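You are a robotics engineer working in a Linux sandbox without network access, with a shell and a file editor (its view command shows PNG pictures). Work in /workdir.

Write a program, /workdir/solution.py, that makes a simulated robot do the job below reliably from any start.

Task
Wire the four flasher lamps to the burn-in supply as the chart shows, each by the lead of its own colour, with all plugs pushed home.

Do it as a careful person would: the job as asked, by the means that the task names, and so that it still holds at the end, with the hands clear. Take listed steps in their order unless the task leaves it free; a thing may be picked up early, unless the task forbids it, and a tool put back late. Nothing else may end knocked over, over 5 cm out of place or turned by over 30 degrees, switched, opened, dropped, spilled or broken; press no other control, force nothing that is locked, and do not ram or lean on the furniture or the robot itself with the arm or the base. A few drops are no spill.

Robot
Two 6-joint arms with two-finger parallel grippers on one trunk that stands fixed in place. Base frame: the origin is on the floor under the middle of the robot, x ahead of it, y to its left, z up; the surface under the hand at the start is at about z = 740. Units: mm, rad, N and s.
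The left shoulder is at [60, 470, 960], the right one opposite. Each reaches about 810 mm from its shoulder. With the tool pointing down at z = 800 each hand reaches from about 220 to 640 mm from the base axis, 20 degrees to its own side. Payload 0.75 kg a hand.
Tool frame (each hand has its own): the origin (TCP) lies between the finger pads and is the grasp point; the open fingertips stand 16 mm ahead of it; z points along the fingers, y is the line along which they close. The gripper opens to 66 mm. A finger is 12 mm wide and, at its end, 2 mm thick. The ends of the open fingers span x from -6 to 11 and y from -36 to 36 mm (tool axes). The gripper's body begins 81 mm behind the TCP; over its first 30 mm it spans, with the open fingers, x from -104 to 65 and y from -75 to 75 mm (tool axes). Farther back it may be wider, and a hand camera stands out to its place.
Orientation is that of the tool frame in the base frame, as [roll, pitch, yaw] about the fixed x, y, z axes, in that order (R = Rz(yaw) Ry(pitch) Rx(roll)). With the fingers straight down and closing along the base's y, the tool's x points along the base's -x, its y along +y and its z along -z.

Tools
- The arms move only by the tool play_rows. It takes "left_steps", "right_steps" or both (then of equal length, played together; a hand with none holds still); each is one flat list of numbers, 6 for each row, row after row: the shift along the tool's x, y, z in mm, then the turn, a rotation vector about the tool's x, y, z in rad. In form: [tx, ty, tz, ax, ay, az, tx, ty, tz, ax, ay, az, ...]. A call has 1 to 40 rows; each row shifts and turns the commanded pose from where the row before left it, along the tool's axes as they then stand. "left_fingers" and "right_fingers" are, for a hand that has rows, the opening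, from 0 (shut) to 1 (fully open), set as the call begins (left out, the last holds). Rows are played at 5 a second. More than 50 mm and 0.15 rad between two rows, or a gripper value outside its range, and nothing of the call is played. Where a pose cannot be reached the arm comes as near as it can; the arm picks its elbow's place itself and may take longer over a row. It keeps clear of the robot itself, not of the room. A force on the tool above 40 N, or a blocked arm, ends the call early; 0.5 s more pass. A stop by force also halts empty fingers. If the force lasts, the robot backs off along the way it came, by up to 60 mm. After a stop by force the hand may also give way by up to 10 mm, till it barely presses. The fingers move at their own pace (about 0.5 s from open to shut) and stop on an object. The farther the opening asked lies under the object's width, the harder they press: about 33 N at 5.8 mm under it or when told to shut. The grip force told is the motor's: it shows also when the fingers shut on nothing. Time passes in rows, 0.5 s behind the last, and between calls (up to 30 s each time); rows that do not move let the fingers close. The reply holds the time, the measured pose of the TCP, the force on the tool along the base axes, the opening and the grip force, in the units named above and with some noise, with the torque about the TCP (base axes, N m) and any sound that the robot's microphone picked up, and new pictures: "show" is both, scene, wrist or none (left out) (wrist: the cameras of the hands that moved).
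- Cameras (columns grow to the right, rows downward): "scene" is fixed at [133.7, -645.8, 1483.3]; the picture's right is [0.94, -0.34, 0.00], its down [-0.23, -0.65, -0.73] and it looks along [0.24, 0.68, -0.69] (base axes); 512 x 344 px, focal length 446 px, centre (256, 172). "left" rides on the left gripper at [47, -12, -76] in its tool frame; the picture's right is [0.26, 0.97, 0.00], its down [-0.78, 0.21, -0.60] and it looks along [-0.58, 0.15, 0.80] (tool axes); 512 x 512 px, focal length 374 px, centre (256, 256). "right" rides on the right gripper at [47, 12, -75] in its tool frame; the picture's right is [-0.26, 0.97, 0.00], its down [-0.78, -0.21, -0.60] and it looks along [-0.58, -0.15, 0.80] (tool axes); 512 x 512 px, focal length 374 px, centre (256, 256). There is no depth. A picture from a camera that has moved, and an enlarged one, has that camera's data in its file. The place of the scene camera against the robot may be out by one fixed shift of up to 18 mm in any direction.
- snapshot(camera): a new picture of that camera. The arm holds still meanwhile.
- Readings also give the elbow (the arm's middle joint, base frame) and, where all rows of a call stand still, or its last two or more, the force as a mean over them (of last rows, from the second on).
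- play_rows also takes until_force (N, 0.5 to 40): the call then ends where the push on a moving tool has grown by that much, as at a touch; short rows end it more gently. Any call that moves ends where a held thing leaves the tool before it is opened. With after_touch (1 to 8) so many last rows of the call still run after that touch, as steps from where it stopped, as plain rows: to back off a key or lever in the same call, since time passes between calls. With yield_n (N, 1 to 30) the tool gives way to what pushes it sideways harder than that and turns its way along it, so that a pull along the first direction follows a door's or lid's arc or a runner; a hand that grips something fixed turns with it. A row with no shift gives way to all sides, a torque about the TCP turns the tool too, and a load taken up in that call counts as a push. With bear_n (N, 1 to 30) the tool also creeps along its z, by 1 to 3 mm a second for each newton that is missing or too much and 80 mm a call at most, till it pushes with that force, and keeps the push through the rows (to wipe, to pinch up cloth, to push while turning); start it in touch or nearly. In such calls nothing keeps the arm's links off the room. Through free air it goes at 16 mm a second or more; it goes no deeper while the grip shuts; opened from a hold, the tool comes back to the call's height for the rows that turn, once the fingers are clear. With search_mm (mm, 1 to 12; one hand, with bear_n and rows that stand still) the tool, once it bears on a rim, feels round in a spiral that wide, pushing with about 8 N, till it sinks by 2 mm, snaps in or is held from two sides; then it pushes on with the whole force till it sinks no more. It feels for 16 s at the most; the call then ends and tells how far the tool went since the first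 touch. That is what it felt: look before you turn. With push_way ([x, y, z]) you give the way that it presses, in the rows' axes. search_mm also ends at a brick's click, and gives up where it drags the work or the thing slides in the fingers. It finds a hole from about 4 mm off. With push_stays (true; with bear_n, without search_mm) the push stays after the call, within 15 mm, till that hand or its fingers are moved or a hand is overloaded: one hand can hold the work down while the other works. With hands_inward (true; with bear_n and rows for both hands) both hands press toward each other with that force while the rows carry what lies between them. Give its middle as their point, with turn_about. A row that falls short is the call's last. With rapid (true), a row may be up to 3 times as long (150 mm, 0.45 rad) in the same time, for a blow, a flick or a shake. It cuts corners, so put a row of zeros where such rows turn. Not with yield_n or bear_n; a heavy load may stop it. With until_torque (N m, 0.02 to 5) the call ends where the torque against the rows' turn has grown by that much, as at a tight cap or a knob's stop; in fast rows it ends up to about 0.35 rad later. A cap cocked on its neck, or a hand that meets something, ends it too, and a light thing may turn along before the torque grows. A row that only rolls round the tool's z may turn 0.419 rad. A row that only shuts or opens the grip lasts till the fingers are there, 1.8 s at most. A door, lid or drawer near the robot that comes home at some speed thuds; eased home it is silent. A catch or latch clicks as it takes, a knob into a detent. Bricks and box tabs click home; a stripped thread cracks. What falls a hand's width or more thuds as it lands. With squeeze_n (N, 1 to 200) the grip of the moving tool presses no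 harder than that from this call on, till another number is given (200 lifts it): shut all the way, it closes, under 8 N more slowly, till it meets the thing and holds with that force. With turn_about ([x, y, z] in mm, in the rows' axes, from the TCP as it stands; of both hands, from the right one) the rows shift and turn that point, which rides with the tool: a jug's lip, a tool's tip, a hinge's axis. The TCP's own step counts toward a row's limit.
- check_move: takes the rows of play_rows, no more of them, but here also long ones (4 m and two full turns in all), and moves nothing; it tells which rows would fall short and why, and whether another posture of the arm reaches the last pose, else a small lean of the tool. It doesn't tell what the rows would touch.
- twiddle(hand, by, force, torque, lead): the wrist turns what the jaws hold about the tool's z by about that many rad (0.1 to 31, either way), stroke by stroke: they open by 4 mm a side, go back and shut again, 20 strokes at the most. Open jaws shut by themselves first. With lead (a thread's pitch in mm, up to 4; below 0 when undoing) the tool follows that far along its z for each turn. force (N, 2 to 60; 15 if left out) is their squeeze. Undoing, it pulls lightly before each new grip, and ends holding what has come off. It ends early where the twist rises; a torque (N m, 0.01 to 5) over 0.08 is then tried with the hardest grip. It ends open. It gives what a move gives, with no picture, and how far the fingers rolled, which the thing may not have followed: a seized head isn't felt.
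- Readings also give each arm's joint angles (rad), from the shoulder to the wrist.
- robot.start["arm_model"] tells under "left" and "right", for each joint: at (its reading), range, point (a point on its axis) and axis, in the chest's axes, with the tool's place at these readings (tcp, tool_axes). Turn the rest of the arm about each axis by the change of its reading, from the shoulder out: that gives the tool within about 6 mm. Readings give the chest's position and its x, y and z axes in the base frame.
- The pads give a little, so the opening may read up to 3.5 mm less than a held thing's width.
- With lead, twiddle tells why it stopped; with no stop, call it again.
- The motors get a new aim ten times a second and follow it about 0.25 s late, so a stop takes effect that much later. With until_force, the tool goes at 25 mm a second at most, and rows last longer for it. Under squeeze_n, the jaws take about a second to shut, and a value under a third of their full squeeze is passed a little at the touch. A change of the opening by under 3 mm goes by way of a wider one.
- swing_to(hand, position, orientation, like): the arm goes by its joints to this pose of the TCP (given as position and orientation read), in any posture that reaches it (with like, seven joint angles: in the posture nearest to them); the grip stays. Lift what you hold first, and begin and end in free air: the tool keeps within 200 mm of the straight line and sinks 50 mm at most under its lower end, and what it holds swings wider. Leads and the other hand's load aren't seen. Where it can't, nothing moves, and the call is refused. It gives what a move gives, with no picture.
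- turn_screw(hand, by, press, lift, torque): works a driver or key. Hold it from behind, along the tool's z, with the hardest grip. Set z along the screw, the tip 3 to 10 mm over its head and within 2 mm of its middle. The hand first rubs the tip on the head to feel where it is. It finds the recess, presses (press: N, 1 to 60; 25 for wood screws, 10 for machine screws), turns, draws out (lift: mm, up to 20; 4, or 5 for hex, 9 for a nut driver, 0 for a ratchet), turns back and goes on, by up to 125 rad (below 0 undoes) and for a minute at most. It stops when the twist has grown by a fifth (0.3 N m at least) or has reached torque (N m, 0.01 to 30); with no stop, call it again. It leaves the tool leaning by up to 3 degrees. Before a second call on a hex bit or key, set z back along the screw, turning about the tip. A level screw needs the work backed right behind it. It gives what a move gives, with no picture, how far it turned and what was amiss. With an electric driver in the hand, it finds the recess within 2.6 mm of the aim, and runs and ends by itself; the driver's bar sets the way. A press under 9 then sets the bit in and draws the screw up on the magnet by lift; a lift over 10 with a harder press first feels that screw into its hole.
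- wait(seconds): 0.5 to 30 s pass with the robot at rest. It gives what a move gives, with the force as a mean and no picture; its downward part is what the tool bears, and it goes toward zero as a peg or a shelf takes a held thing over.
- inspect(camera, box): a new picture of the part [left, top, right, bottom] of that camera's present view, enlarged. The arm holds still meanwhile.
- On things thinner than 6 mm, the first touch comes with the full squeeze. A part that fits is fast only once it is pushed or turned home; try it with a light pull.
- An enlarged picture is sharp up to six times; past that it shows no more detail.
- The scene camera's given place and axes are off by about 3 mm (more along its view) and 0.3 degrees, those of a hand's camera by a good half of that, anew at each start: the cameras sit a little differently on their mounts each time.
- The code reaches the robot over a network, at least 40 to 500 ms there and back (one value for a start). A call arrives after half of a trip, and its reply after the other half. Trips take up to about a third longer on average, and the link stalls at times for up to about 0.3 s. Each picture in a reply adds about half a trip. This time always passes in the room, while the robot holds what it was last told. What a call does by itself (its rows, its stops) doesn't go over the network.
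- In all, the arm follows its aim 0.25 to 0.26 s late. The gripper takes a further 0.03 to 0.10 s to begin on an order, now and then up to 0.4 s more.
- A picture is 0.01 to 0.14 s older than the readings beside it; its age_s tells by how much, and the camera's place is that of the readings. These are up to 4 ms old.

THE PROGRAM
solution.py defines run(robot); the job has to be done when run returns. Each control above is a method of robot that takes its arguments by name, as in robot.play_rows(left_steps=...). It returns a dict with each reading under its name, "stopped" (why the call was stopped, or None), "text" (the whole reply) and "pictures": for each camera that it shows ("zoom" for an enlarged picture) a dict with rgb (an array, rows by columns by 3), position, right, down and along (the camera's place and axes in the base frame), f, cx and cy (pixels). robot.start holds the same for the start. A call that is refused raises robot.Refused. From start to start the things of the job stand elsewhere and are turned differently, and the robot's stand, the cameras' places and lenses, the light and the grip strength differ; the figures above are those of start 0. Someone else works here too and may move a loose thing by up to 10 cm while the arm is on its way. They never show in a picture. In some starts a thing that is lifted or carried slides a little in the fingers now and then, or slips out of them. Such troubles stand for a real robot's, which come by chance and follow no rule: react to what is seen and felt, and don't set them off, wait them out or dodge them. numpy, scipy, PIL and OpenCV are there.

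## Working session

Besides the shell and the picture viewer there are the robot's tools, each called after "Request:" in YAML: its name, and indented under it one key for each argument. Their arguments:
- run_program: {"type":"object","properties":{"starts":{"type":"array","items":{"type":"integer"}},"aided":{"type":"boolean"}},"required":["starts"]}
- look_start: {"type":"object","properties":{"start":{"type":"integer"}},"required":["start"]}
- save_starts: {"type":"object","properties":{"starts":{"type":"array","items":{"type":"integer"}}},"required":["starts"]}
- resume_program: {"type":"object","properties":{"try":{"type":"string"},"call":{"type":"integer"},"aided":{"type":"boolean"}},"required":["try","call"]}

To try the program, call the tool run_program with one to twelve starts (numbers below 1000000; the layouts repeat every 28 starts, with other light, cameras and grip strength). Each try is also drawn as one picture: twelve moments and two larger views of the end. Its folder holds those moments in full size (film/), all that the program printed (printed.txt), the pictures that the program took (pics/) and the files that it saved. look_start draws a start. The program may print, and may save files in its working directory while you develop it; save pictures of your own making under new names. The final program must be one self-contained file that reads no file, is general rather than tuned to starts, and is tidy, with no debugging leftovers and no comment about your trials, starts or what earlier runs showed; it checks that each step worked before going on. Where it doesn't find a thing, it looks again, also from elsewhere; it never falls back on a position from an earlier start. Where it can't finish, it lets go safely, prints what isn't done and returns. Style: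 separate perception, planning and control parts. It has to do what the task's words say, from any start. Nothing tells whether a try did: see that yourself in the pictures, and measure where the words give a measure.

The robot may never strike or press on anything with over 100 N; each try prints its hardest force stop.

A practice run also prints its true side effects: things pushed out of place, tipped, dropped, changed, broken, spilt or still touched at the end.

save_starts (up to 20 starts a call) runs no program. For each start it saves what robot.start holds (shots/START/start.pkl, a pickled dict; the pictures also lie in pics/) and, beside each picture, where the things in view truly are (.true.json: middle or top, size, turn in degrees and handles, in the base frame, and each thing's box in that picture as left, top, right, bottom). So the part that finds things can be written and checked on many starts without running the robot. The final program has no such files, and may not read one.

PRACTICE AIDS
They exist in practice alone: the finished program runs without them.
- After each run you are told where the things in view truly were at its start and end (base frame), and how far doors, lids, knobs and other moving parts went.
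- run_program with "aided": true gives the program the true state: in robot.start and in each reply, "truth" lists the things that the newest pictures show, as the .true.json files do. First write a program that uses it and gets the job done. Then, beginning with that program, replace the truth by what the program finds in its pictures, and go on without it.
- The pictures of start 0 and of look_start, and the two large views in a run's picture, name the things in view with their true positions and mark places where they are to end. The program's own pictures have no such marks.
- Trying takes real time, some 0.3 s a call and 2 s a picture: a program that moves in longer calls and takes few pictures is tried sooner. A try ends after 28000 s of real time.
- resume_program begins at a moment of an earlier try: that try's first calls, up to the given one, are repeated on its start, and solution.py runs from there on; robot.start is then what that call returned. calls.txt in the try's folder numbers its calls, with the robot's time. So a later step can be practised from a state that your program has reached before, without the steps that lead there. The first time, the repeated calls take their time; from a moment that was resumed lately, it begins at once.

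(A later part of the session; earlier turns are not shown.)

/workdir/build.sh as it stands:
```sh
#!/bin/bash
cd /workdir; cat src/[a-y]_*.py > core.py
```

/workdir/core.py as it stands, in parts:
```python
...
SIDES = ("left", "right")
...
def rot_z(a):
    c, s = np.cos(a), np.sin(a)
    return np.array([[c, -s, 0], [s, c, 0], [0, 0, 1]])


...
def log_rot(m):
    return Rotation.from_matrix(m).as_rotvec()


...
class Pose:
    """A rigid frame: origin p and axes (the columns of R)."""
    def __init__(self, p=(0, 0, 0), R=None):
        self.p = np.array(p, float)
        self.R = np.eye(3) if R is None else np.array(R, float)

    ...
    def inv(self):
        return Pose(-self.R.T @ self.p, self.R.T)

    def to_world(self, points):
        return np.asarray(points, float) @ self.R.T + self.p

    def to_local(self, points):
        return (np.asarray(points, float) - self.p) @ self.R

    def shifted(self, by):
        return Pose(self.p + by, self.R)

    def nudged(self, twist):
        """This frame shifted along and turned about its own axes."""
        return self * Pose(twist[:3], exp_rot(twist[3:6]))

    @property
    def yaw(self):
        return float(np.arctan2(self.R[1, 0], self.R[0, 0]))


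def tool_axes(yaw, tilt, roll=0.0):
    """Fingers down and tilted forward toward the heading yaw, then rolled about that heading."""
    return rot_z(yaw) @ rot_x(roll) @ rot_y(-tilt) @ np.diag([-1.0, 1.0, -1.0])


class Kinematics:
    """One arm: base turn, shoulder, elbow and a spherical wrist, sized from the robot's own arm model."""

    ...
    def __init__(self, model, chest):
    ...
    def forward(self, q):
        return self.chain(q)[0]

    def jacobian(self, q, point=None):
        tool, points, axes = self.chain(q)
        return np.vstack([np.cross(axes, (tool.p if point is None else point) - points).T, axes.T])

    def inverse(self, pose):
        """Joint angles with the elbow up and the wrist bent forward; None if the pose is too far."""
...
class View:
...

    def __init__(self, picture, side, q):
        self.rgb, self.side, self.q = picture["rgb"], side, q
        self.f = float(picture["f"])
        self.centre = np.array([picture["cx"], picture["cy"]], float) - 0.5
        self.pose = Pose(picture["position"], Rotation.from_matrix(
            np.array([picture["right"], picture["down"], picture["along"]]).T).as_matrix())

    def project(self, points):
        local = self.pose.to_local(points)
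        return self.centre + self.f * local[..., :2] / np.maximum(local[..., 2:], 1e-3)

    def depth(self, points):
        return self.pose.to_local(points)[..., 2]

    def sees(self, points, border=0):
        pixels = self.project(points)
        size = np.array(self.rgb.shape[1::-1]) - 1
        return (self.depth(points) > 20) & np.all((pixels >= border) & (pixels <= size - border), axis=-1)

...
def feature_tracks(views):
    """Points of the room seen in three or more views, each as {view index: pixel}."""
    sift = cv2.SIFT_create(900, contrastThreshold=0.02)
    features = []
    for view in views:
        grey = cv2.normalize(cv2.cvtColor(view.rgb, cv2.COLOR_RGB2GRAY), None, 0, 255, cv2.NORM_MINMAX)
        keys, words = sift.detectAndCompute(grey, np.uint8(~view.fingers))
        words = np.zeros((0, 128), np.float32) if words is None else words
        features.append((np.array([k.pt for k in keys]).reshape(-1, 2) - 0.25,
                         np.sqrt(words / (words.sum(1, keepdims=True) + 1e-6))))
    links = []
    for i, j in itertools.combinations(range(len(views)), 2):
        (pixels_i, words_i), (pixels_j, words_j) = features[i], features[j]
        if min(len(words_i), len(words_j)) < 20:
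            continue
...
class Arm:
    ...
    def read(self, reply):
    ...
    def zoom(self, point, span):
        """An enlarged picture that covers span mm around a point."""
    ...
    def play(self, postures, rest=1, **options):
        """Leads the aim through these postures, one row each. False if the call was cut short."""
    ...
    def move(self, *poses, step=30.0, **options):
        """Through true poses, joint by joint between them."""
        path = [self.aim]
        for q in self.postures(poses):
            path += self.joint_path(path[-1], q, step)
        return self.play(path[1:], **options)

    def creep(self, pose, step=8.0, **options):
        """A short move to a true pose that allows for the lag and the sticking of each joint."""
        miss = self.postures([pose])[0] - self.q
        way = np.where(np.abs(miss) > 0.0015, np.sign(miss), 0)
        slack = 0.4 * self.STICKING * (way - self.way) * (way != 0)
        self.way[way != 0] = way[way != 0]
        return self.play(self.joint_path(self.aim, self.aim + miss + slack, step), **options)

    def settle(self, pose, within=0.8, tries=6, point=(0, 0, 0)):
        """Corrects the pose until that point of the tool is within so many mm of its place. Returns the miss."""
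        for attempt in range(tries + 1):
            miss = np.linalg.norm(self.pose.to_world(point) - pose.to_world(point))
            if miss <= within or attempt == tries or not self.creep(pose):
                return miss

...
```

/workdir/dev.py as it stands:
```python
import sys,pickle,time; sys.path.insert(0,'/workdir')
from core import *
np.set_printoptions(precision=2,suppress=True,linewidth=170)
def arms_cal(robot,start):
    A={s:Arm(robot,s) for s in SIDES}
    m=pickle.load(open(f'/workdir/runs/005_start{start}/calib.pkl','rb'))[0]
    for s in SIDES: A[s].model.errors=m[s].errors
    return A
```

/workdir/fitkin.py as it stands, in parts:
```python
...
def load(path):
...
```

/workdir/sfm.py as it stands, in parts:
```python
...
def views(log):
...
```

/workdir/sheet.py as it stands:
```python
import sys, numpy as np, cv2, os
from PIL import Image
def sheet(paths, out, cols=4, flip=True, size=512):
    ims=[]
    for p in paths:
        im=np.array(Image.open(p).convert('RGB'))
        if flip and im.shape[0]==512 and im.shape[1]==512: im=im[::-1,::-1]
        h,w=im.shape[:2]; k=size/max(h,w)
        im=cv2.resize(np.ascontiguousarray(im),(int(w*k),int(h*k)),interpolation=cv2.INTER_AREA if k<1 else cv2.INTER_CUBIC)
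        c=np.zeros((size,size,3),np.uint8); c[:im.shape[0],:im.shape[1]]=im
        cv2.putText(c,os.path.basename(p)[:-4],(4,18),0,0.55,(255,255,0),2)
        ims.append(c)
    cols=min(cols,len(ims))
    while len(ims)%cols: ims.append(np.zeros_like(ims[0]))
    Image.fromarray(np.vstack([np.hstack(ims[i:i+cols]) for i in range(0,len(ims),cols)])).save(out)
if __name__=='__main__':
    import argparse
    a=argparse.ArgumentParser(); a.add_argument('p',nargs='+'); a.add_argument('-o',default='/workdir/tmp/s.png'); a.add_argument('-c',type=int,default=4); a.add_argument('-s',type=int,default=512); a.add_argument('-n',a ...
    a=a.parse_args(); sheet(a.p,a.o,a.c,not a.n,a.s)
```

View /workdir/tmp/s.png

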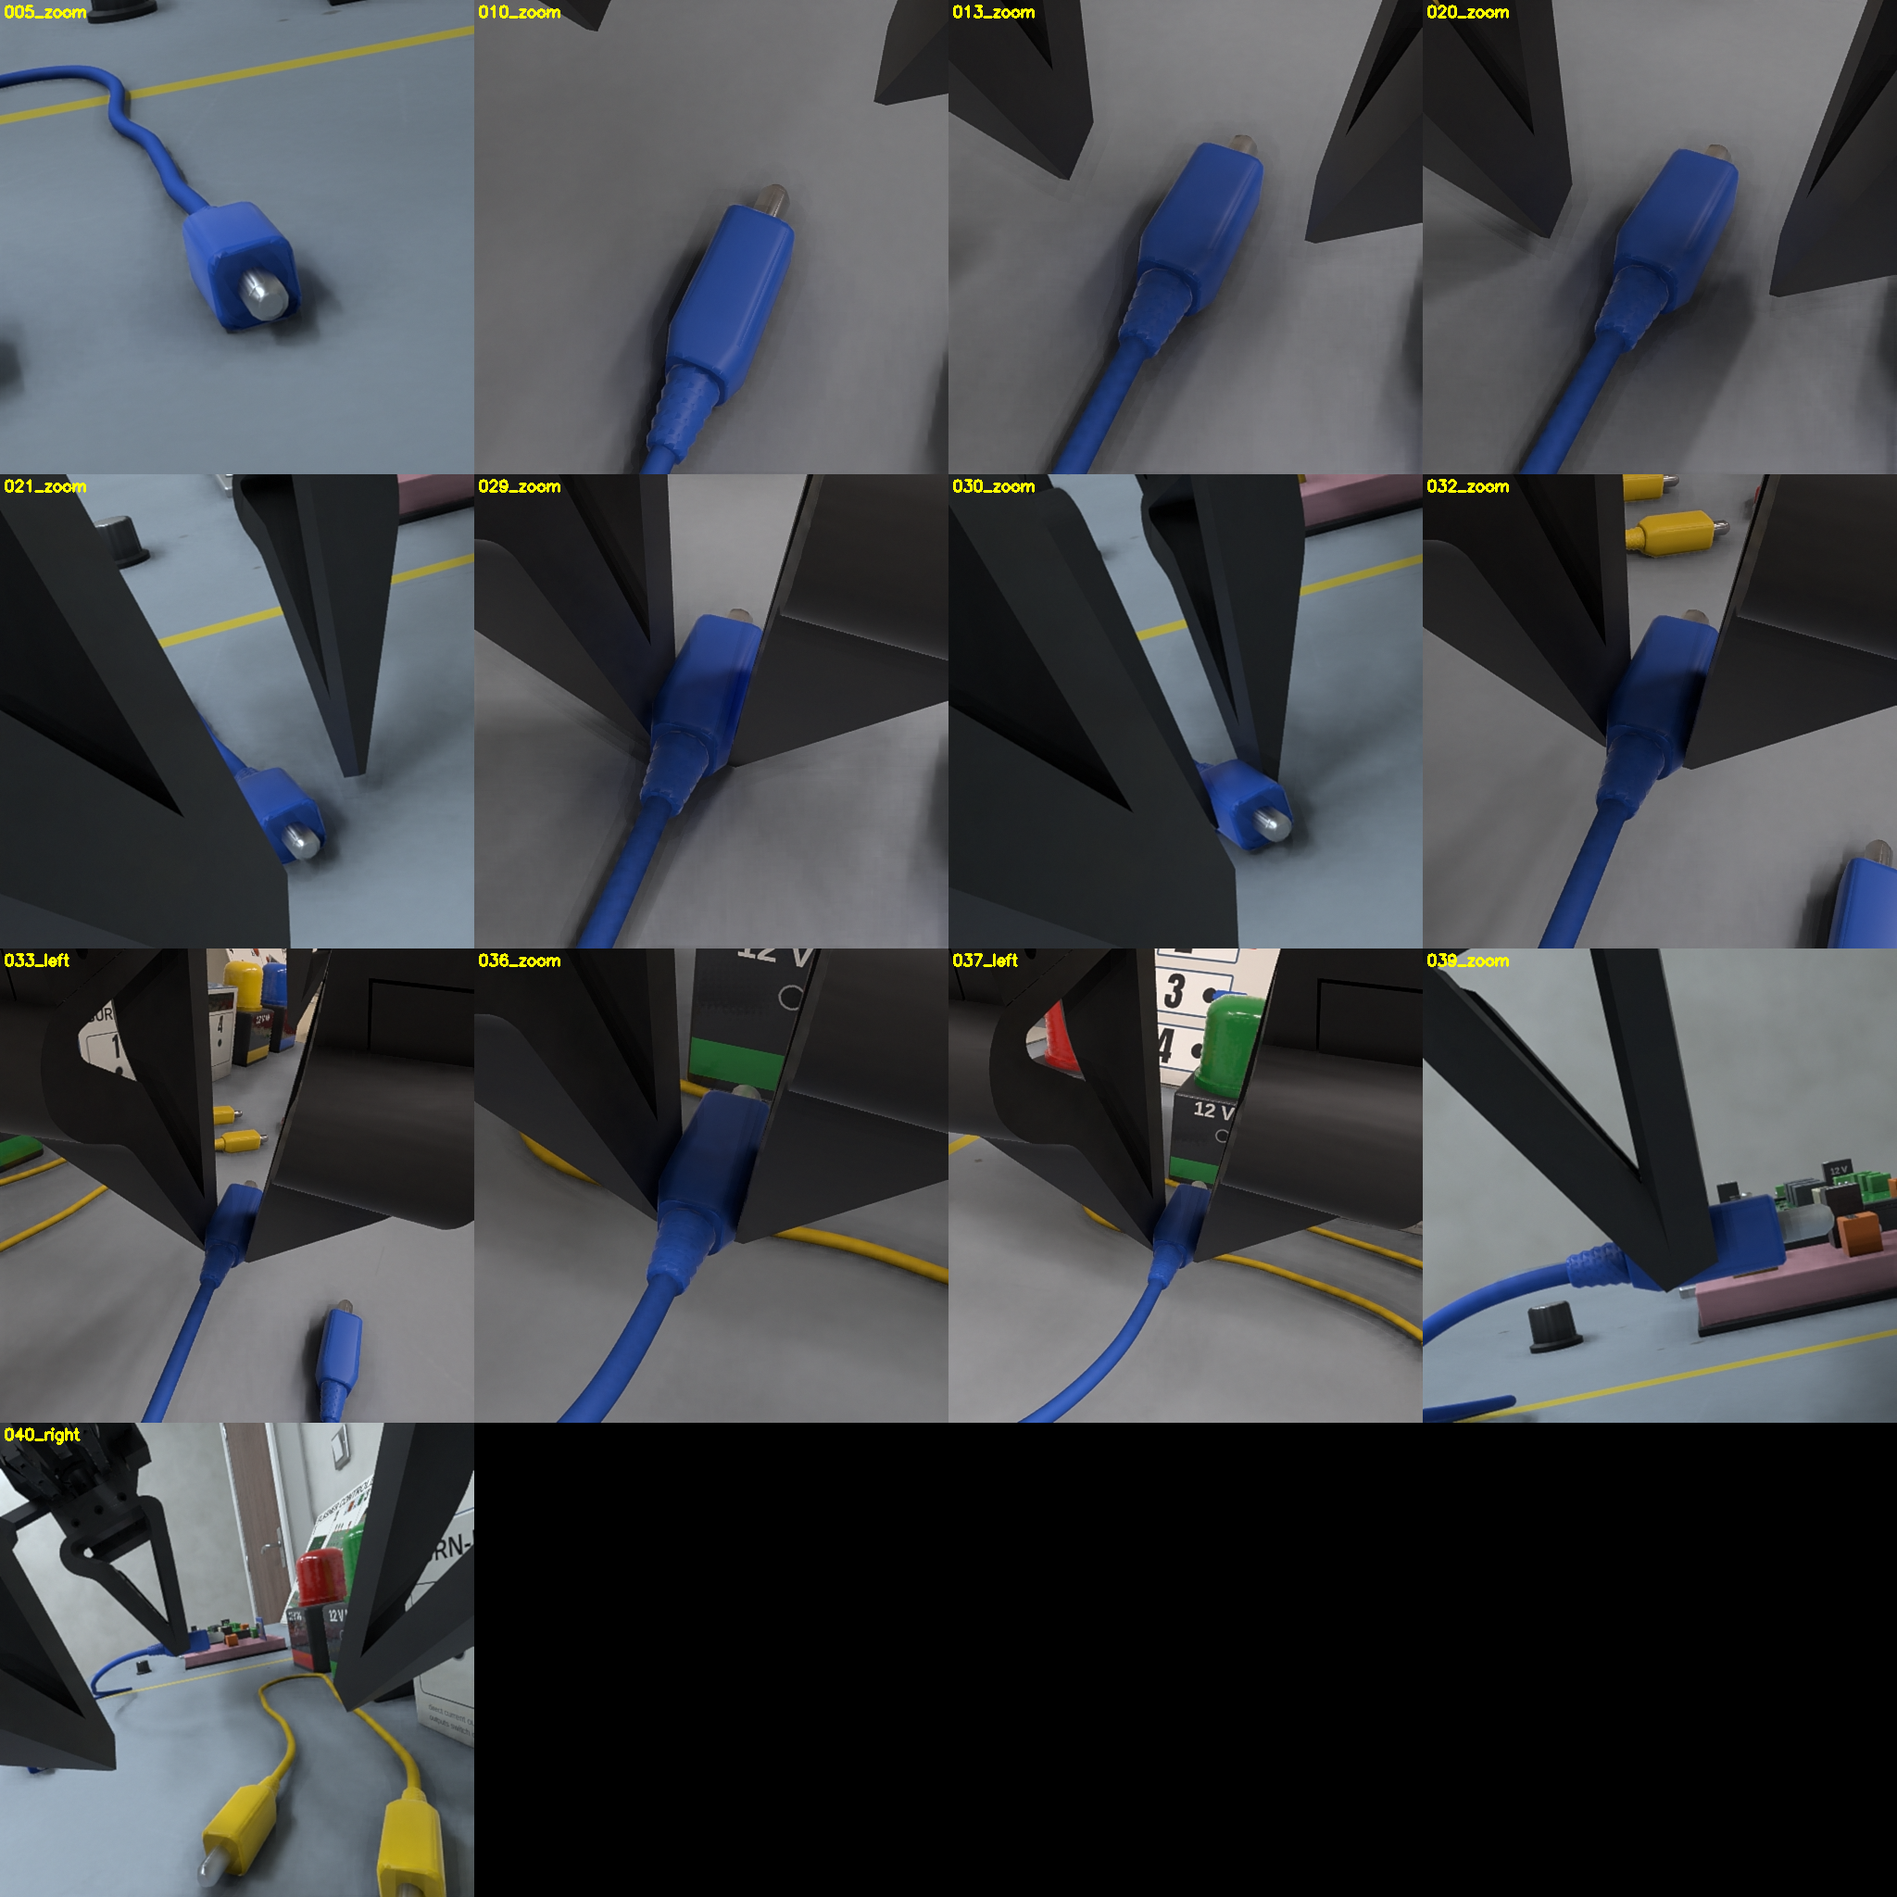

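```bash
cd /workdir
cat > src/d_plug.py <<'EOF'
# ======================================================================================
# Perception: plugs
# ======================================================================================
# A plug's frame lies in the middle of the body's front face, with x along the pin and z through a flat side.

PLUG_HALF, PLUG_BODY, PLUG_TAPER, PLUG_BOOT, PIN = 6.0, 22.0, 27.0, 37.0, 9.0
PIN_TIP = np.array([PIN, 0.0, 0.0])


def section(x, half, radius):
    """Points round a square with rounded corners, across the plug's axis at x."""
    return [(x, a * (half - radius + radius * np.cos(t)), b * (half - radius + radius * np.sin(t)))
            for a in (-1, 1) for b in (-1, 1) for t in np.linspace(0, np.pi / 2, 5)]


BODY_POINTS = np.array(section(0, 5.4, 1.8) + section(-0.8, PLUG_HALF, 2.0) + section(-PLUG_BODY, PLUG_HALF, 2.0)
                       + section(-PLUG_TAPER, 4.6, 1.8))
BOOT_POINTS = np.array(section(-PLUG_TAPER, 3.7, 3.7) + section(-PLUG_BOOT, 2.5, 2.5))
PIN_POINTS = np.array(section(0, 2.75, 2.75) + section(PIN - 2.5, 2.75, 2.75) + section(PIN - 0.8, 2.0, 2.0)
                      + section(PIN, 0.8, 0.8))


def hull_of(view, pose, points):
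    """The corners of a convex part's outline: their indices and pixels."""
    pixels = view.project(pose.to_world(points))
    order = cv2.convexHull(pixels.astype(np.float32), returnPoints=False).ravel()
    return order, pixels[order]


def outline_of(view, pose, points, spacing=0.7):
    """Samples along a convex part's outline: where they are on the part, and the outward normals in the picture."""
    order, corners = hull_of(view, pose, points)
    edges = np.roll(corners, -1, 0) - corners
    lengths = np.linalg.norm(edges, axis=1) + 1e-9
    ends = np.cumsum(lengths)
    places = np.arange(0, ends[-1], spacing * view.f / max(view.depth(pose.p), 20))
    edge = np.searchsorted(ends, places)
    share = (1 - (ends[edge] - places) / lengths[edge])[:, None]
    samples = points[order[edge]] * (1 - share) + points[np.roll(order, -1)[edge]] * share
    normals = edges[edge, ::-1] * [1, -1] / lengths[edge, None]
    inward = np.sum(normals * (corners[edge] - corners.mean(0)), 1) < 0
    return samples, np.where(inward[:, None], -normals, normals)


def plug_outline(view, pose):
    """Outline samples of the coloured body and boot, without those that lie on another part."""
    parts = (BODY_POINTS, BOOT_POINTS, PIN_POINTS)
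    hulls = [hull_of(view, pose, part)[1].astype(np.float32) for part in parts]
    per_mm = view.f / max(view.depth(pose.p), 20)
    from_front = pose.to_local(view.pose.p)[0] > 0
    found = []
    for k, covers in ((0, (1, 2) if from_front else (1,)), (1, (0,))):
        samples, normals = outline_of(view, pose, parts[k])
        pixels = view.project(pose.to_world(samples))
        keep = [all(cv2.pointPolygonTest(hulls[c], tuple(pixel), True) < -0.4 * per_mm for c in covers)
                for pixel in pixels.tolist()]
        keep = np.array(keep) & (samples[:, 0] > 1.5 - PLUG_BOOT) & view.sees(pose.to_world(samples), 2)
        found.append(np.hstack([samples, normals])[keep])
    found = np.vstack(found)
    return found[:, :3], found[:, 3:]


def sample(image, pixels):
    return ndimage.map_coordinates(image, [pixels[..., 1], pixels[..., 0]], order=1, mode="nearest")


def find_edges(image, pixels, normals, reach, width):
    """Along each normal, the offset and the height of the best step from high inside to low outside."""
    pitch = width / 3
    count = int(np.ceil(reach / pitch))
    offsets = np.arange(-count - 4, count + 5) * pitch
    profiles = sample(image, pixels[:, None] + normals[:, None] * offsets[:, None])
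    steps = ndimage.correlate1d(profiles, np.array([1, 1, 1, 0, -1, -1, -1]) / 3, axis=1)[:, 3:-3]
    offsets = offsets[3:-3]
    best = np.argmax((steps * (1 - 0.4 * (offsets / offsets[-1]) ** 2))[:, 1:-1], 1) + 1
    a, b, c = (steps[np.arange(len(best)), best + k] for k in (-1, 0, 1))
    shift = np.clip(0.5 * (c - a) / np.maximum(2 * b - a - c, 1e-6), -1, 1)
    return offsets[best] + shift * pitch, b


def fit_plug(shots, colour, place, x, spread, reaches=(5, 4, 3, 2, 1.5, 1, 0.7), shown=None):
    """Fits a plug's outline in some pictures.

    place(x) gives its pose from the unknowns x, which may stray from their first value by about spread.
    Returns the unknowns and the share of the outline that meets an edge.
    """
    first, x, share = np.array(x, float), np.array(x, float), 0.0
    for reach in reaches:
        pose, edges = place(x), []
        for view in shots:
            samples, normals = plug_outline(view, pose)
            if shown is not None:
                keep = shown(samples)
                samples, normals = samples[keep], normals[keep]
            if len(samples) < 10:
                continue
            per_mm = view.f / view.depth(pose.p)
            pixels = view.project(pose.to_world(samples))
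            offset, height = find_edges(view.colour(colour), pixels, normals, reach * per_mm + 1,
                                        max(1.5, 0.3 * reach * per_mm))
            edges.append((view, samples, normals, pixels + offset[:, None] * normals,
                          np.clip(height / 0.4 - 0.3, 0, 1), per_mm))
        if not edges:
            return x, 0.0

        def misses(values):
            at = place(values)
            return np.concatenate([np.sum((view.project(at.to_world(samples)) - targets) * normals, 1) / per_mm
                                   for view, samples, normals, targets, _, per_mm in edges])

        trust = np.concatenate([edge[4] for edge in edges])
        grain = np.concatenate([np.full(len(edge[4]), 0.1 + 0.35 / edge[5]) for edge in edges])
        for _ in range(3):
            miss = misses(x)
            jac = np.array([(misses(x + d) - miss) for d in np.diag(spread) * 0.01]).T / 0.01
            weight = trust / (grain ** 2 + (0.15 * reach) ** 2 + miss ** 2) / 8
            x += spread * np.linalg.solve(jac.T @ (jac * weight[:, None]) + np.eye(len(x)),
                                          -jac.T @ (weight * miss) - (x - first) / spread)
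        share = float(np.mean(trust * (np.abs(misses(x)) < 0.25 + 2 * grain)))
    return x, share


EOF
cat > src/c_colour.py <<'EOF'
HUES = {"red": (0, 20), "yellow": (48, 20), "green": (135, 38), "blue": (222, 22)}    # middle and half-width, degrees


def white_gains(pictures):
    """Channel gains that make the brightest unclipped surface, the chart's paper, white."""
    pixels = np.concatenate([rgb[::4, ::4].reshape(-1, 3) for rgb in pictures]).astype(float)
    pixels = pixels[pixels.max(1) < 250]
    paper = np.median(pixels[pixels.min(1) >= np.percentile(pixels.min(1), 94)], 0)
    return (paper.mean() / paper).astype(np.float32)


def colour_share(hsv, colour):
    """From 0 to 1, how surely each pixel shows a lead's colour."""
    middle, half = HUES[colour]
    off = np.abs((hsv[..., 0] - middle + 180) % 360 - 180)
    strength = hsv[..., 1] * hsv[..., 2] / (hsv[..., 2] + 0.05)
    return np.clip((half + 6 - off) / 12, 0, 1) * np.clip((strength - 0.22) / 0.36, 0, 1)


EOF
python3 - <<'EOF'
s=open('src/b_calib.py').read()
s=s.replace('''    def __init__(self, picture, side, q):
        self.rgb, self.side, self.q = picture["rgb"], side, q
''','''    def __init__(self, picture, side, q, gains=1.0):
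        self.rgb, self.side, self.q, self.gains = picture["rgb"], side, q, gains
        self.layers = {}
''')
s=s.replace('''    def project(self, points):''','''    @property
    def balanced(self):
        return self.rgb.astype(np.float32) * self.gains / np.float32(255)

    def colour(self, name):
        if name not in self.layers:
            if "hsv" not in self.layers:
                self.layers["hsv"] = cv2.cvtColor(cv2.GaussianBlur(self.balanced, (0, 0), 0.6), cv2.COLOR_RGB2HSV)
            self.layers[name] = colour_share(self.layers["hsv"], name)
        return self.layers[name]

    def project(self, points):''',1)
s=s.replace("np.uint8(~view.fingers)","None")
open('src/b_calib.py','w').write(s)
EOF
./build.sh
cat >> dev.py <<'EOF'
from PIL import Image
def draw_plug(v,pose,im=None,k=1):
    import core
    if im is None: im=cv2.resize(v.rgb,None,fx=k,fy=k,interpolation=cv2.INTER_CUBIC)
    for part,c in ((core.BODY_POINTS,(255,255,255)),(core.BOOT_POINTS,(255,0,255)),(core.PIN_POINTS,(0,255,255))):
        h=hull_of(v,pose,part)[1]; cv2.polylines(im,[np.int32(np.clip((h+.5)*k-.5,-5000,5000)*16)],True,c,1,cv2.LINE_AA,4)
    return im
def save(ims,cols=4,size=None,out='/workdir/tmp/s.png',flip=True,labels=None):
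    ims=[np.ascontiguousarray(i[::-1,::-1] if flip else i) for i in ims]
    if size: ims=[cv2.resize(i,(size,size*i.shape[0]//i.shape[1]),interpolation=cv2.INTER_AREA) for i in ims]
    for i,l in zip(ims,labels or []): cv2.putText(i,str(l),(3,14),0,.45,(255,255,0),1,cv2.LINE_AA)
    cols=min(cols,len(ims))
    while len(ims)%cols: ims.append(np.zeros_like(ims[0]))
    Image.fromarray(np.vstack([np.hstack(ims[i:i+cols]) for i in range(0,len(ims),cols)])).save(out)
EOF
cat > t_shape.py <<'EOF'
from dev import *
import core
V,Lp=pickle.load(open('runs/008_start0/v.pkl','rb'))
log=pickle.load(open('runs/005_start0/log.pkl','rb'))
G={s:white_gains([r['pictures'][s]['rgb'] for r in log if s in r['pictures']]) for s in SIDES}; print(G)
for v in V.values(): v.layers={}; v.gains=G[v.side]
P0=Pose([375,122,746],rot_z(np.radians(-75)))*Pose([14,0,0])
P1=Lp*Pose([0,0,12],tool_axes(0,.35).T)*Pose([14,0,0])
fits={}
for k in ('r0','l0','l1','l2','r5','l3','l5'):
    P=P1 if k[1]=='5' else P0
    x,sh=fit_plug([V[k]],'blue',P.nudged,np.zeros(6),np.array([3,3,3,.03,.03,.05]))
    print(k,x*[1,1,1,57,57,57],sh); fits[k]=P.nudged(x)
save([draw_plug(V[k],fits[k],k=2)[200:840,200:840] for k in ('r0','l0','l2','r5')],2)
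EOF
python3 t_shape.py
```

```text
{'left': array([0.94, 1.  , 1.07], dtype=float32), 'right': array([1.03, 0.99, 0.98], dtype=float32)}
r0 [-1.53 -1.2  -3.09  0.23  0.47 -6.09] 0.9556247591972351
l0 [ 3.85 -3.11 -2.91  1.17  0.29 -6.72] 0.9088920950889587
l1 [ 4.79 -2.93 -3.    0.86  0.28 -6.72] 0.9148489832878113
l2 [ 5.08 -3.12 -2.85  0.7   0.41 -6.67] 0.8906772136688232
r5 [ 4.5   2.91 -0.87 -1.79 -0.56  0.  ] 0.7391360998153687
l3 [ 5.3   1.83 -1.58  1.5   0.37  0.42] 0.7306694388389587
l5 [ 4.94  1.11 -2.    0.97  0.16  0.48] 0.6857692003250122
```

View /workdir/tmp/s.png

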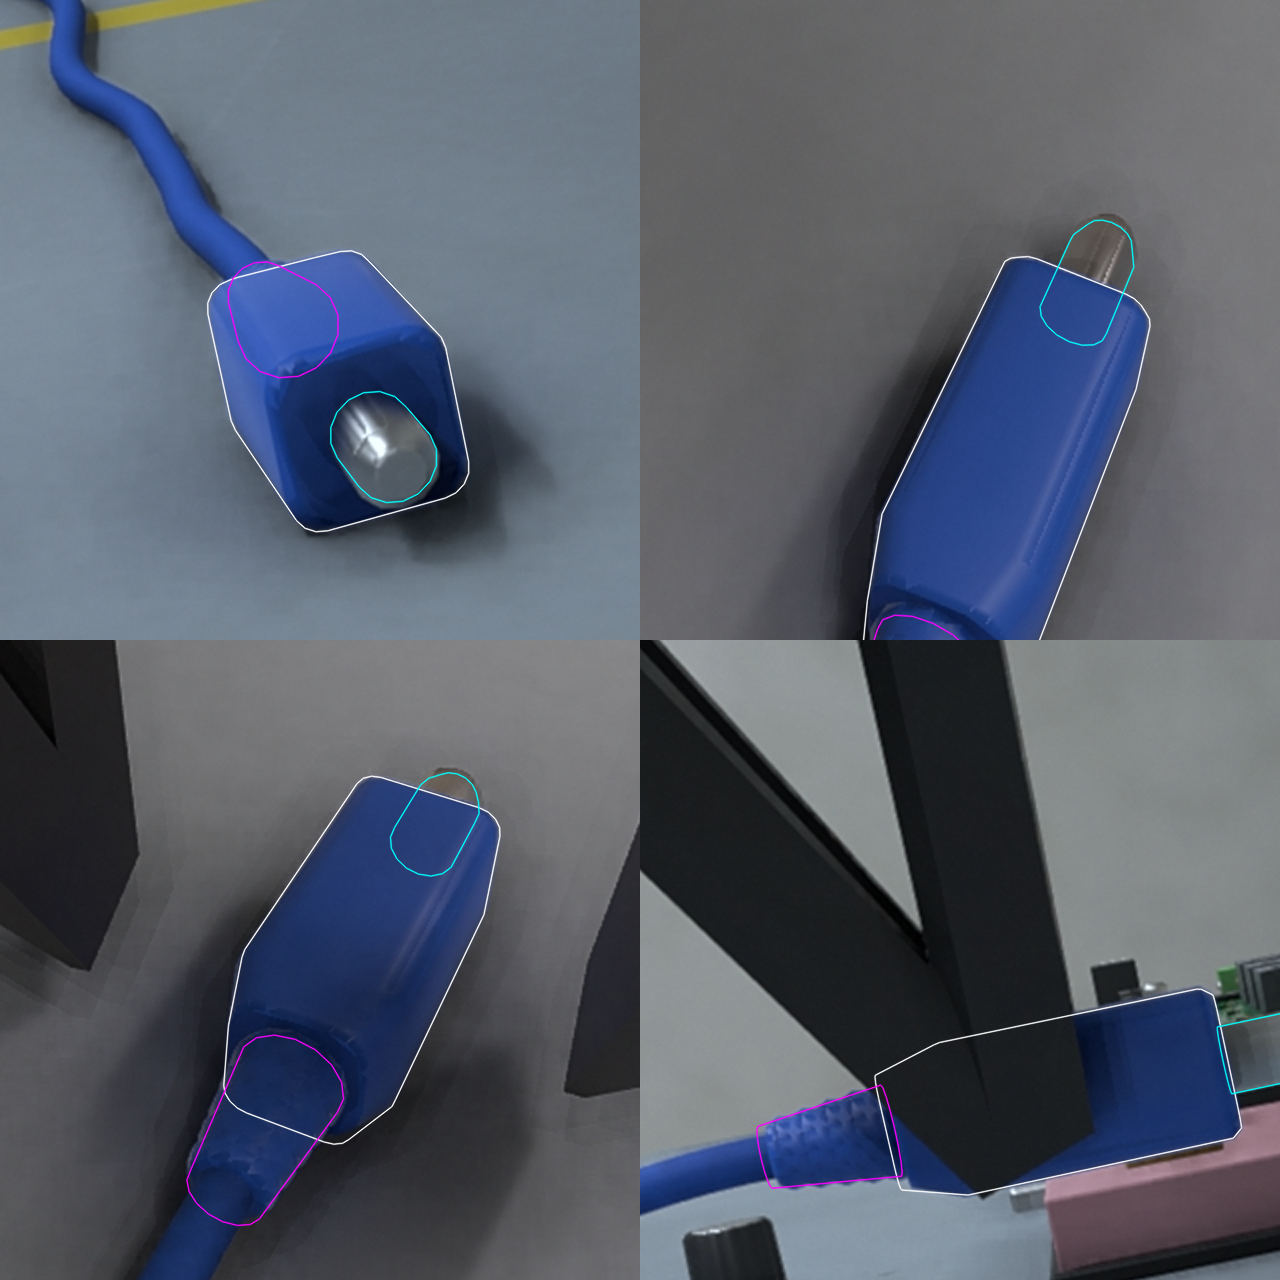

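```bash
cd /workdir; cat > t_shape2.py <<'EOF'
exec(open('t_shape.py').read().split('fits={}')[0])
names='half rad front body taper th tr b0 b1'.split(); z0=np.array([6,2.0,.6,22,27,4.6,1.8,3.7,2.5]); zs=np.array([.02,.5,.3,1,.7,.5,.5,.5,.5])
def setshape(z):
    h,r,fr,b,t,th,tr,b0,b1=z
    core.BODY_POINTS=np.array(section(0,h-fr,r-.2)+section(-fr-.2,h,r)+section(-b,h,r)+section(-t,th,tr)); core.BOOT_POINTS=np.array(section(-t,b0,b0)+section(-37,b1,b1))
keys=['r0','l0','l1','l2']
setshape(z0)
x,_=fit_plug([V[k] for k in keys],'blue',P0.nudged,np.zeros(6),np.array([3,3,3,.03,.03,.05])); P=P0.nudged(x)
# per view: free turn of camera (2), common pose, shape
def poses(y):
    Q=P.nudged(y[:6]); out=[]
    for i,k in enumerate(keys):
        d=V[k].pose.R@np.r_[y[6+2*i:8+2*i],0]; out.append(Q.shifted(d))
    return out
y=np.zeros(6+8); z=z0.copy(); ys=np.r_[2,2,2,.01,.01,.05,[.15]*8]; ys[6:8]=1
for it in range(8):
    setshape(z); E=[]
    for k,Q in zip(keys,poses(y)):
        v=V[k]; s,n=plug_outline(v,Q); px=v.project(Q.to_world(s)); off,h=find_edges(v.colour('blue'),px,n,8,2); E.append((v,px+off[:,None]*n,n,s[:,0]<-27.5,h>.25))
    def res(w):
        setshape(w[14:]); out=[]
        for (v,t,n,boot,ok),Q in zip(E,poses(w[:14])):
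            a=(v.project(Q.to_world(core.BODY_POINTS))@n.T).max(0); b=(v.project(Q.to_world(core.BOOT_POINTS))@n.T).max(0)
            out.append(((np.where(boot,b,a)-(t*n).sum(1))/.6)[ok])
        return np.r_[np.concatenate(out),w[:14]/ys*3,(w[14:]-z0)/zs*3]
    r=optimize.least_squares(res,np.r_[y,z],loss='soft_l1',x_scale=np.r_[ys,zs]); y,z=r.x[:14],r.x[14:]
print(dict(zip(names,z.round(2))),y, np.median(np.abs(r.fun))*.6); setshape(z)
Q=P.nudged(y[:6]); print(P0.to_local(Q.p))
core.PIN_POINTS=np.array(section(0,2.75,2.75)+section(7,2.75,2.75)+section(8.4,2.4,2.4)+section(9.5,1.5,1.5))
ims=[]
x,_=fit_plug([V['r5']],'blue',P1.nudged,np.array([4,3,-1,0,0,0]),np.array([3,3,3,.03,.03,.05]))
for k,Q in list(zip(keys,poses(y)))[:3]+[('r5',P1.nudged(x))]:
    c=np.int32(V[k].project(Q.to_world([5,0,0]))*4); ims.append(draw_plug(V[k],Q,k=4)[c[1]-170:c[1]+170,c[0]-170:c[0]+170])
    x,sh=fit_plug([V[k]],'blue',Q.nudged,np.zeros(6),np.array([3,3,3,.03,.03,.05])); print(k,x*[1,1,1,57,57,57],sh)
save(ims,4)
EOF
python3 t_shape2.py
```

```text
{'left': array([0.94, 1.  , 1.07], dtype=float32), 'right': array([1.03, 0.99, 0.98], dtype=float32)}
{'half': np.float64(6.0), 'rad': np.float64(2.67), 'front': np.float64(0.58), 'body': np.float64(21.57), 'taper': np.float64(25.82), 'th': np.float64(4.78), 'tr': np.float64(3.08), 'b0': np.float64(3.75), 'b1': np.float64(2.5)} [-0.06  0.01  0.08 -0.01 -0.01 -0.   -0.47  0.28  0.02 -0.21  0.06 -0.01 -0.17  0.08] 0.2717274109764958
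[ 3.18 -3.2  -1.55]
r0 [-0.01 -0.01  0.05 -0.59 -0.14 -0.06] 0.9781672954559326
l0 [-0.19 -0.03  0.23 -0.19  0.19  0.1 ] 0.9549224376678467
l1 [-0.06 -0.03  0.05 -0.21  0.1  -0.01] 0.937271237373352
r5 [-0.07 -0.06  0.01 -0.68 -0.    0.66] 0.7676945924758911
```

View /workdir/tmp/s.png

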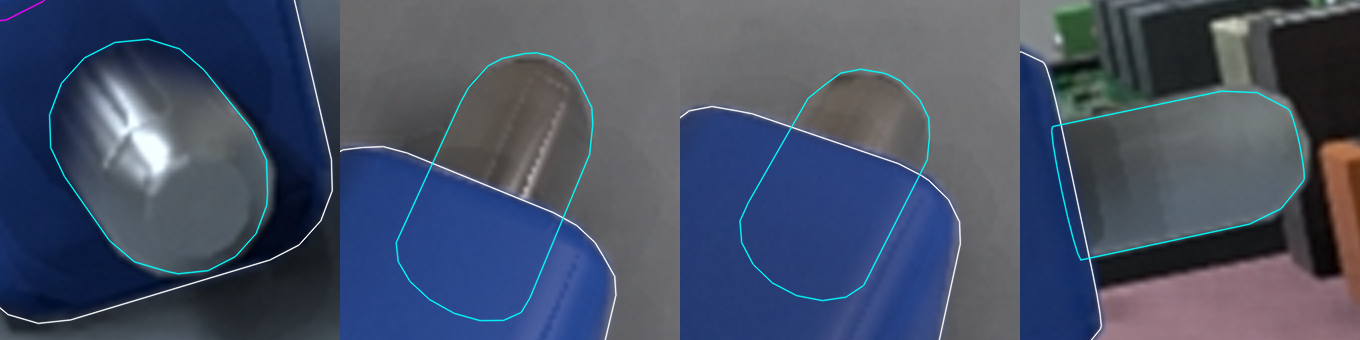

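```bash
cd /workdir; python3 - <<'EOF'
s=open('src/d_plug.py').read()
a=s.index("PLUG_HALF, PLUG_BODY"); b=s.index("PIN_TIP =")
s=s[:a]+"PLUG_HALF, PLUG_BODY, PLUG_TAPER, PLUG_BOOT, PIN = 6.0, 21.6, 25.8, 37.0, 9.4\n"+s[b:]
a=s.index("BODY_POINTS ="); b=s.index("def hull_of")
s=s[:a]+'''BODY_POINTS = np.array(section(0, 5.4, 2.45) + section(-0.8, PLUG_HALF, 2.65) + section(-PLUG_BODY, PLUG_HALF, 2.65)
                       + section(-PLUG_TAPER, 4.8, 3.1))
BOOT_POINTS = np.array(section(-PLUG_TAPER, 3.75, 3.75) + section(-PLUG_BOOT, 2.5, 2.5))
PIN_POINTS = np.array(section(0, 2.75, 2.75) + section(PIN - 2.4, 2.75, 2.75) + section(PIN, 1.6, 1.6))


'''+s[b:]
open('src/d_plug.py','w').write(s)
EOF
./build.sh
python3 - <<'EOF'
from dev import *
for st in (0,5):
    s0=pickle.load(open(f'shots/{st}/start.pkl','rb')); k=Kinematics(s0['arm_model']['left'],s0['chest position'])
    log=pickle.load(open(f'runs/006_start{st}/log.pkl','rb'))
    T=np.array([k.jacobian(qm).T@np.r_[np.array(F)/1000,Tq] for t,qc,qm,qr,F,Tq,ts in log]); lag=np.array([qc-qm for t,qc,qm,*_ in log])
    for j in range(6):
        c=np.polyfit(lag[:,j],T[:,j],1); print(st,j,c,'res',np.std(T[:,j]-np.polyval(c,lag[:,j])).round(3),'T range',T[:,j].min().round(2),T[:,j].max().round(2))
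EOF
```

```text
0 0 [-61.74   0.02] res 0.293 T range -0.82 0.82
0 1 [-5.84  0.2 ] res 0.377 T range -0.92 0.85
0 2 [-164.77    0.35] res 1.023 T range -2.31 2.29
0 3 [-14.48  -0.06] res 0.093 T range -0.27 0.25
0 4 [59.46  0.27] res 1.042 T range -1.52 1.45
0 5 [-9.75  0.  ] res 0.06 T range -0.15 0.12
5 0 [-51.69   0.03] res 0.337 T range -1.06 1.03
5 1 [6.52 0.37] res 0.414 T range -1.1 1.38
5 2 [-204.      1.35] res 0.771 T range -2.6 2.58
5 3 [-9.69 -0.04] res 0.106 T range -0.3 0.35
5 4 [128.37   1.03] res 1.131 T range -1.73 1.65
5 5 [-7.52  0.  ] res 0.058 T range -0.14 0.14
```

```bash
cd /workdir; cat >> dev.py <<'EOF'
class Resumed:
    """robot with the original start's model and the resumed readings"""
    def __init__(s,robot,start):
        s._r=robot; s0=pickle.load(open(f'/workdir/shots/{start}/start.pkl','rb')); s.start=s0; s.now=robot.start
    def __getattr__(s,k): return getattr(s._r,k)
def gains_for(start):
    log=pickle.load(open(f'/workdir/runs/005_start{start}/log.pkl','rb'))
    return {s:white_gains([r['pictures'][s]['rgb'] for r in log if s in r['pictures']]) for s in SIDES}
BASEKEYS=set('stopped text time_s pictures truth'.split())
def extra(r): return {k:v for k,v in r.items() if k not in BASEKEYS and not k.startswith(('left_','right_','chest')) and 'allow a turn' not in k}
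EOF
cat > solution.py <<'EOF'
import sys; sys.path.insert(0,'/workdir')
from dev import *
def run(robot):
    robot=Resumed(robot,0); A=arms_cal(robot,0); L,R=A['left'],A['right']; G=gains_for(0)
    r=robot.wait(seconds=0.5); L.read(r); R.read(r)
    L.aim=np.array([0.8975994995974758, 0.6299714723043657, 1.5784941577904383, -0.4649073574292763, 0.7582896710461137, 1.1775089477479093]); R.aim=np.array([0.690046567979107, 0.8389600663939005, 1.4094290883525773, 1.1653533473728805, 0.6609678272140065, -1.7187647813324598])
    held=Pose([0,0,12],tool_axes(0,.35).T)*Pose([18,1,-1])
    def inhand(held):
        v=L.zoom((L.pose*held).to_world([-12,0,0]),60); v.gains=G['left']; P=L.pose*held
        x,sh=fit_plug([v],'blue',P.nudged,np.zeros(6),np.array([3,2,3,.02,.05,.02]),shown=lambda s:(s[:,1]>-3)|(s[:,0]<-23))
        print('inhand',x*[1,1,1,57,57,57],round(sh,2)); return held.nudged(x),v
    S=Pose([522.5,110,774.5])
    def at(gap,dy=0,dz=0): return S*Pose([-PIN-gap,dy,dz])*held.inv()
    def tip(): 
        P=S.inv()*L.pose*held; return np.r_[P.to_world(PIN_TIP),log_rot(P.R)*57.3]
    L.move(at(40)); held,v=inhand(held)
    R.move(Pose([465,0,790],tool_axes(1.35,0.7)))
    L.move(at(14,-3)); L.settle(at(12,-3),1,3); held,v=inhand(held); print(tip())
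    Image.fromarray(draw_plug(v,L.pose*held)).save('a0.png')
    for k in range(5): L.creep(at(2.5)); print(tip(),L.force)
    held,v=inhand(held); print(tip()); im=draw_plug(v,L.pose*held); cv2.circle(im,tuple(np.int32(v.project(S.p))),3,(255,0,0),-1); Image.fromarray(im).save('a1.png')
    R.zoom(S.to_world([-15,0,0]),60)
    pickle.dump((held,L.aim,R.aim),open('state.pkl','wb'))
    for k in range(10):
        d=L.kin.inverse(L.kin.forward(L.aim).shifted([2.5,0,0])); L.play([d]); print(tip(),L.force,extra(L.reply))
    held,v=inhand(held); R.zoom(S.to_world([-15,0,0]),60)
EOF
tail -8 runs/008_start0/calls.txt
```

```text
27 31.7 s inspect
28 32.1 s snapshot
29 36.0 s play_rows
30 36.2 s inspect
31 36.5 s snapshot
32 38.3 s play_rows
33 38.6 s inspect
34 38.9 s snapshot
```

Request:
resume_program:
  try: "runs/008_start0"
  call: 32

```text
start 0: the program ran to its end; ended at 65 s after 27 calls; force stops 0; side effects: bi blue lead b is still touched; picture: runs/009_start0/film.png
truly, at the start (base frame, mm): blue lead middle [336.0, 239.0, 742.0]; blue plug middle [332.0, 115.0, 746.0], turned 105.0 degrees; blue plug middle [375.0, 122.0, 746.0], turned 105.0 degrees; yellow lead middle [490.0, 100.0, 742.0]; yellow plug middle [434.0, 2.0, 746.0], turned 52.0 degrees; yellow plug middle [470.0, -24.0, 746.0], turned 60.0 degrees; green lead middle [427.0, -312.0, 742.0]; green plug middle [379.0, -198.0, 746.0], turned -72.0 degrees; green plug middle [421.0, -189.0, 746.0], turned -86.0 degrees; red lead middle [395.0, -178.0, 744.0]; red plug middle [373.0, -57.0, 746.0], turned -104.0 degrees; red plug middle [417.0, -60.0, 746.0], turned -72.0 degrees; parts holder middle [483.0, 408.0, 748.0], turned -90.0 degrees
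truly, at the end (base frame, mm): blue lead middle [377.0, 196.0, 746.0]; blue plug middle [329.0, 111.0, 746.0], turned -147.0 degrees; blue plug middle [507.0, 113.0, 773.0], turned 180.0 degrees; yellow lead middle [490.0, 100.0, 742.0]; yellow plug middle [434.0, 2.0, 746.0], turned 52.0 degrees; yellow plug middle [470.0, -24.0, 746.0], turned 60.0 degrees; green lead middle [427.0, -312.0, 742.0]; green plug middle [379.0, -198.0, 746.0], turned -72.0 degrees; green plug middle [421.0, -189.0, 746.0], turned -86.0 degrees; red lead middle [395.0, -178.0, 744.0]; red plug middle [373.0, -57.0, 746.0], turned -104.0 degrees; red plug middle [417.0, -60.0, 746.0], turned -72.0 degrees; timer card middle [525.0, 385.0, 769.0], turned -90.0 degrees; orange terminal plug middle [483.0, 385.0, 760.0], turned 90.0 degrees; yellow fuse middle [439.0, 385.0, 760.0], turned 0.0 degrees; wiring chart middle [786.0, 56.0, 873.0], turned -91.0 degrees
inhand [-1.25 -1.18 -0.03  0.05  0.67 -1.39] 0.93
inhand [-0.55 -0.3   0.49  0.01  0.13 -0.29] 0.91
[-11.73  -3.15   0.51   0.11  -0.06  -0.45]
[-3.39  1.46 -0.31  0.17  0.19  0.22] [-4.8  5.3  0.9]
[-2.11 -1.24 -0.15 -0.17  0.21 -0.26] [-4.8  5.6  1.3]
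[-1.41  0.31  0.07 -0.19 -0.41 -0.01] [ 4.4 -4.3 -2.1]
[-2.29  2.25  0.5   0.33  0.03  0.34] [-5.1  4.3  2.1]
[-1.84  0.28  0.04  0.07  0.02  0.29] [-5.3  4.3  1. ]
inhand [-0.06  0.02  0.3  -0.03 -0.31  0.22] 0.93
[-1.74  0.69  0.48  0.12 -0.35  0.55]
[-0.96 -0.63  0.95 -0.07 -0.42  0.4 ] [-7.6  6.6  2.8] {}
[ 0.82 -1.06  0.88  0.02 -0.3   0.42] [-8.2  7.8  4.8] {}
[ 1.38 -1.14  0.79  0.11 -0.07  0.33] [-11.6   9.5   4.8] {}
[ 3.34 -1.54  0.49  0.2   0.11  0.45] [-12.4  10.1   7. ] {}
[ 3.88 -1.36  0.38  0.35  0.34  0.49] [-15.5  10.7   7.9] {}
[ 4.28 -1.62 -0.03  0.34  0.39  0.37] [-16.8  12.5   7.2] {}
[ 4.7  -1.86 -1.29  0.54  0.74  0.37] [-18.6  12.6   9. ] {}
[ 5.24 -2.04 -2.61  0.69  1.02  0.24] [-20.1  15.3   6.9] {}
[ 5.74 -2.14 -3.77  0.99  1.32  0.27] [-23.7  16.3  11. ] {}
[ 6.2  -2.28 -4.56  1.15  1.49  0.19] [-24.1  17.7  11.2] {}
inhand [-2.97  0.11  4.48 -0.35 -4.38  2.39] 0.88
```

```bash
cd /workdir/runs/009_start0; ls pics | grep png | tr '\n' ' '; P=($(ls pics/*zoom.png | tail -3)); python3 /workdir/sheet.py a0.png a1.png ${P[@]} -c 5 -s 400
```

```text
043_zoom.png 049_zoom.png 056_zoom.png 057_zoom.png 070_zoom.png 071_zoom.png 
```

View /workdir/tmp/s.png

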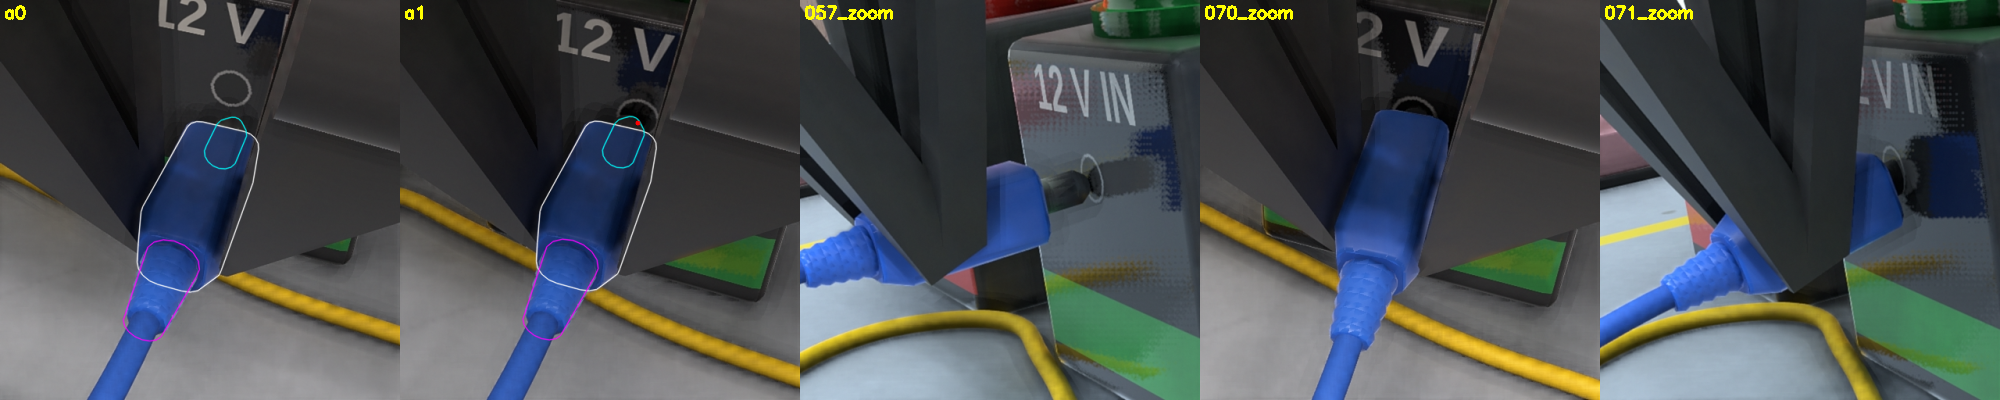

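```bash
cd /workdir; python3 - <<'EOF'
from dev import *
for st in (0,5):
    s0=pickle.load(open(f'shots/{st}/start.pkl','rb')); k=Kinematics(s0['arm_model']['left'],s0['chest position'])
    log=pickle.load(open(f'runs/006_start{st}/log.pkl','rb'))
    lag=np.array([qc-qm for t,qc,qm,*_ in log]); W=np.array([np.r_[F,Tq] for t,qc,qm,qr,F,Tq,ts in log])
    A=np.c_[lag,np.ones(len(lag))]; M=np.linalg.lstsq(A,W,rcond=None)[0]; print('res',(W-A@M).std(0),W.std(0))
    J=k.jacobian(log[20][2]); J[:3]/=1000
    print((J.T@M[:6].T).round(0))
    if st==0: print(M[:6].T.round(0)); print(np.linalg.pinv(J[:3].T)); print(np.linalg.inv(J.T))
EOF
```

```text
res [1.05 1.33 0.5  0.03 0.04 0.03] [3.99 5.45 1.65 0.04 0.07 0.07]
[[-40.   2.  -0. -29.   0.  -4.]
 [ 23. -40. -60.  20. -45.  10.]
 [ 15.  66. -56.  69. -75.  56.]
 [ -8.   2.   3. -14.   3.  -8.]
 [  7.  58. -20.  40. -38.  33.]
 [ -1.   0.   4.  -9.   4.  -7.]]
[[  53. -241.   54. -108.  127. -123.]
 [  43.  289.  -74.  232. -164.  179.]
 [ -33.  154.   87.   15.   34.   24.]
 [   2.    0.    1.   -1.   -0.   -1.]
 [   2.    0.    4.   -6.    4.   -6.]
 [  -1.    0.    4.   -8.    3.   -6.]]
[[-1.28  1.16 -1.64 -0.31 -1.45  0.  ]
 [-0.97 -1.41  2.   -0.18  1.82 -0.  ]
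 [ 0.02 -2.01  0.37  0.    0.82 -0.  ]]
[[-1.52  2.05 -3.92  1.07  1.76 -2.3 ]
 [-1.2  -2.6   4.98  0.5  -2.45 -1.36]
 [-0.   -1.62 -0.61  0.19  2.22 -0.26]
 [ 0.22  0.39 -0.95 -0.88  1.38  0.56]
 [-0.28  0.29 -0.75  1.36  1.04 -1.03]
 [ 0.15  0.03 -0.06 -0.68  0.11  1.57]]
res [0.83 1.01 0.5  0.04 0.04 0.03] [4.51 6.17 1.59 0.04 0.07 0.06]
[[   3.   -6.   12.  -10.    9.  -12.]
 [ -11.  -33.  -91.   -6.  -78.    1.]
 [  -8.   64. -154.   14. -145.   13.]
 [  -1.   -3.   -1.   -7.   -1.   -6.]
 [  -0.   52.  -80.   13.  -77.    9.]
 [  -1.   -3.   -1.   -4.   -1.   -4.]]
```

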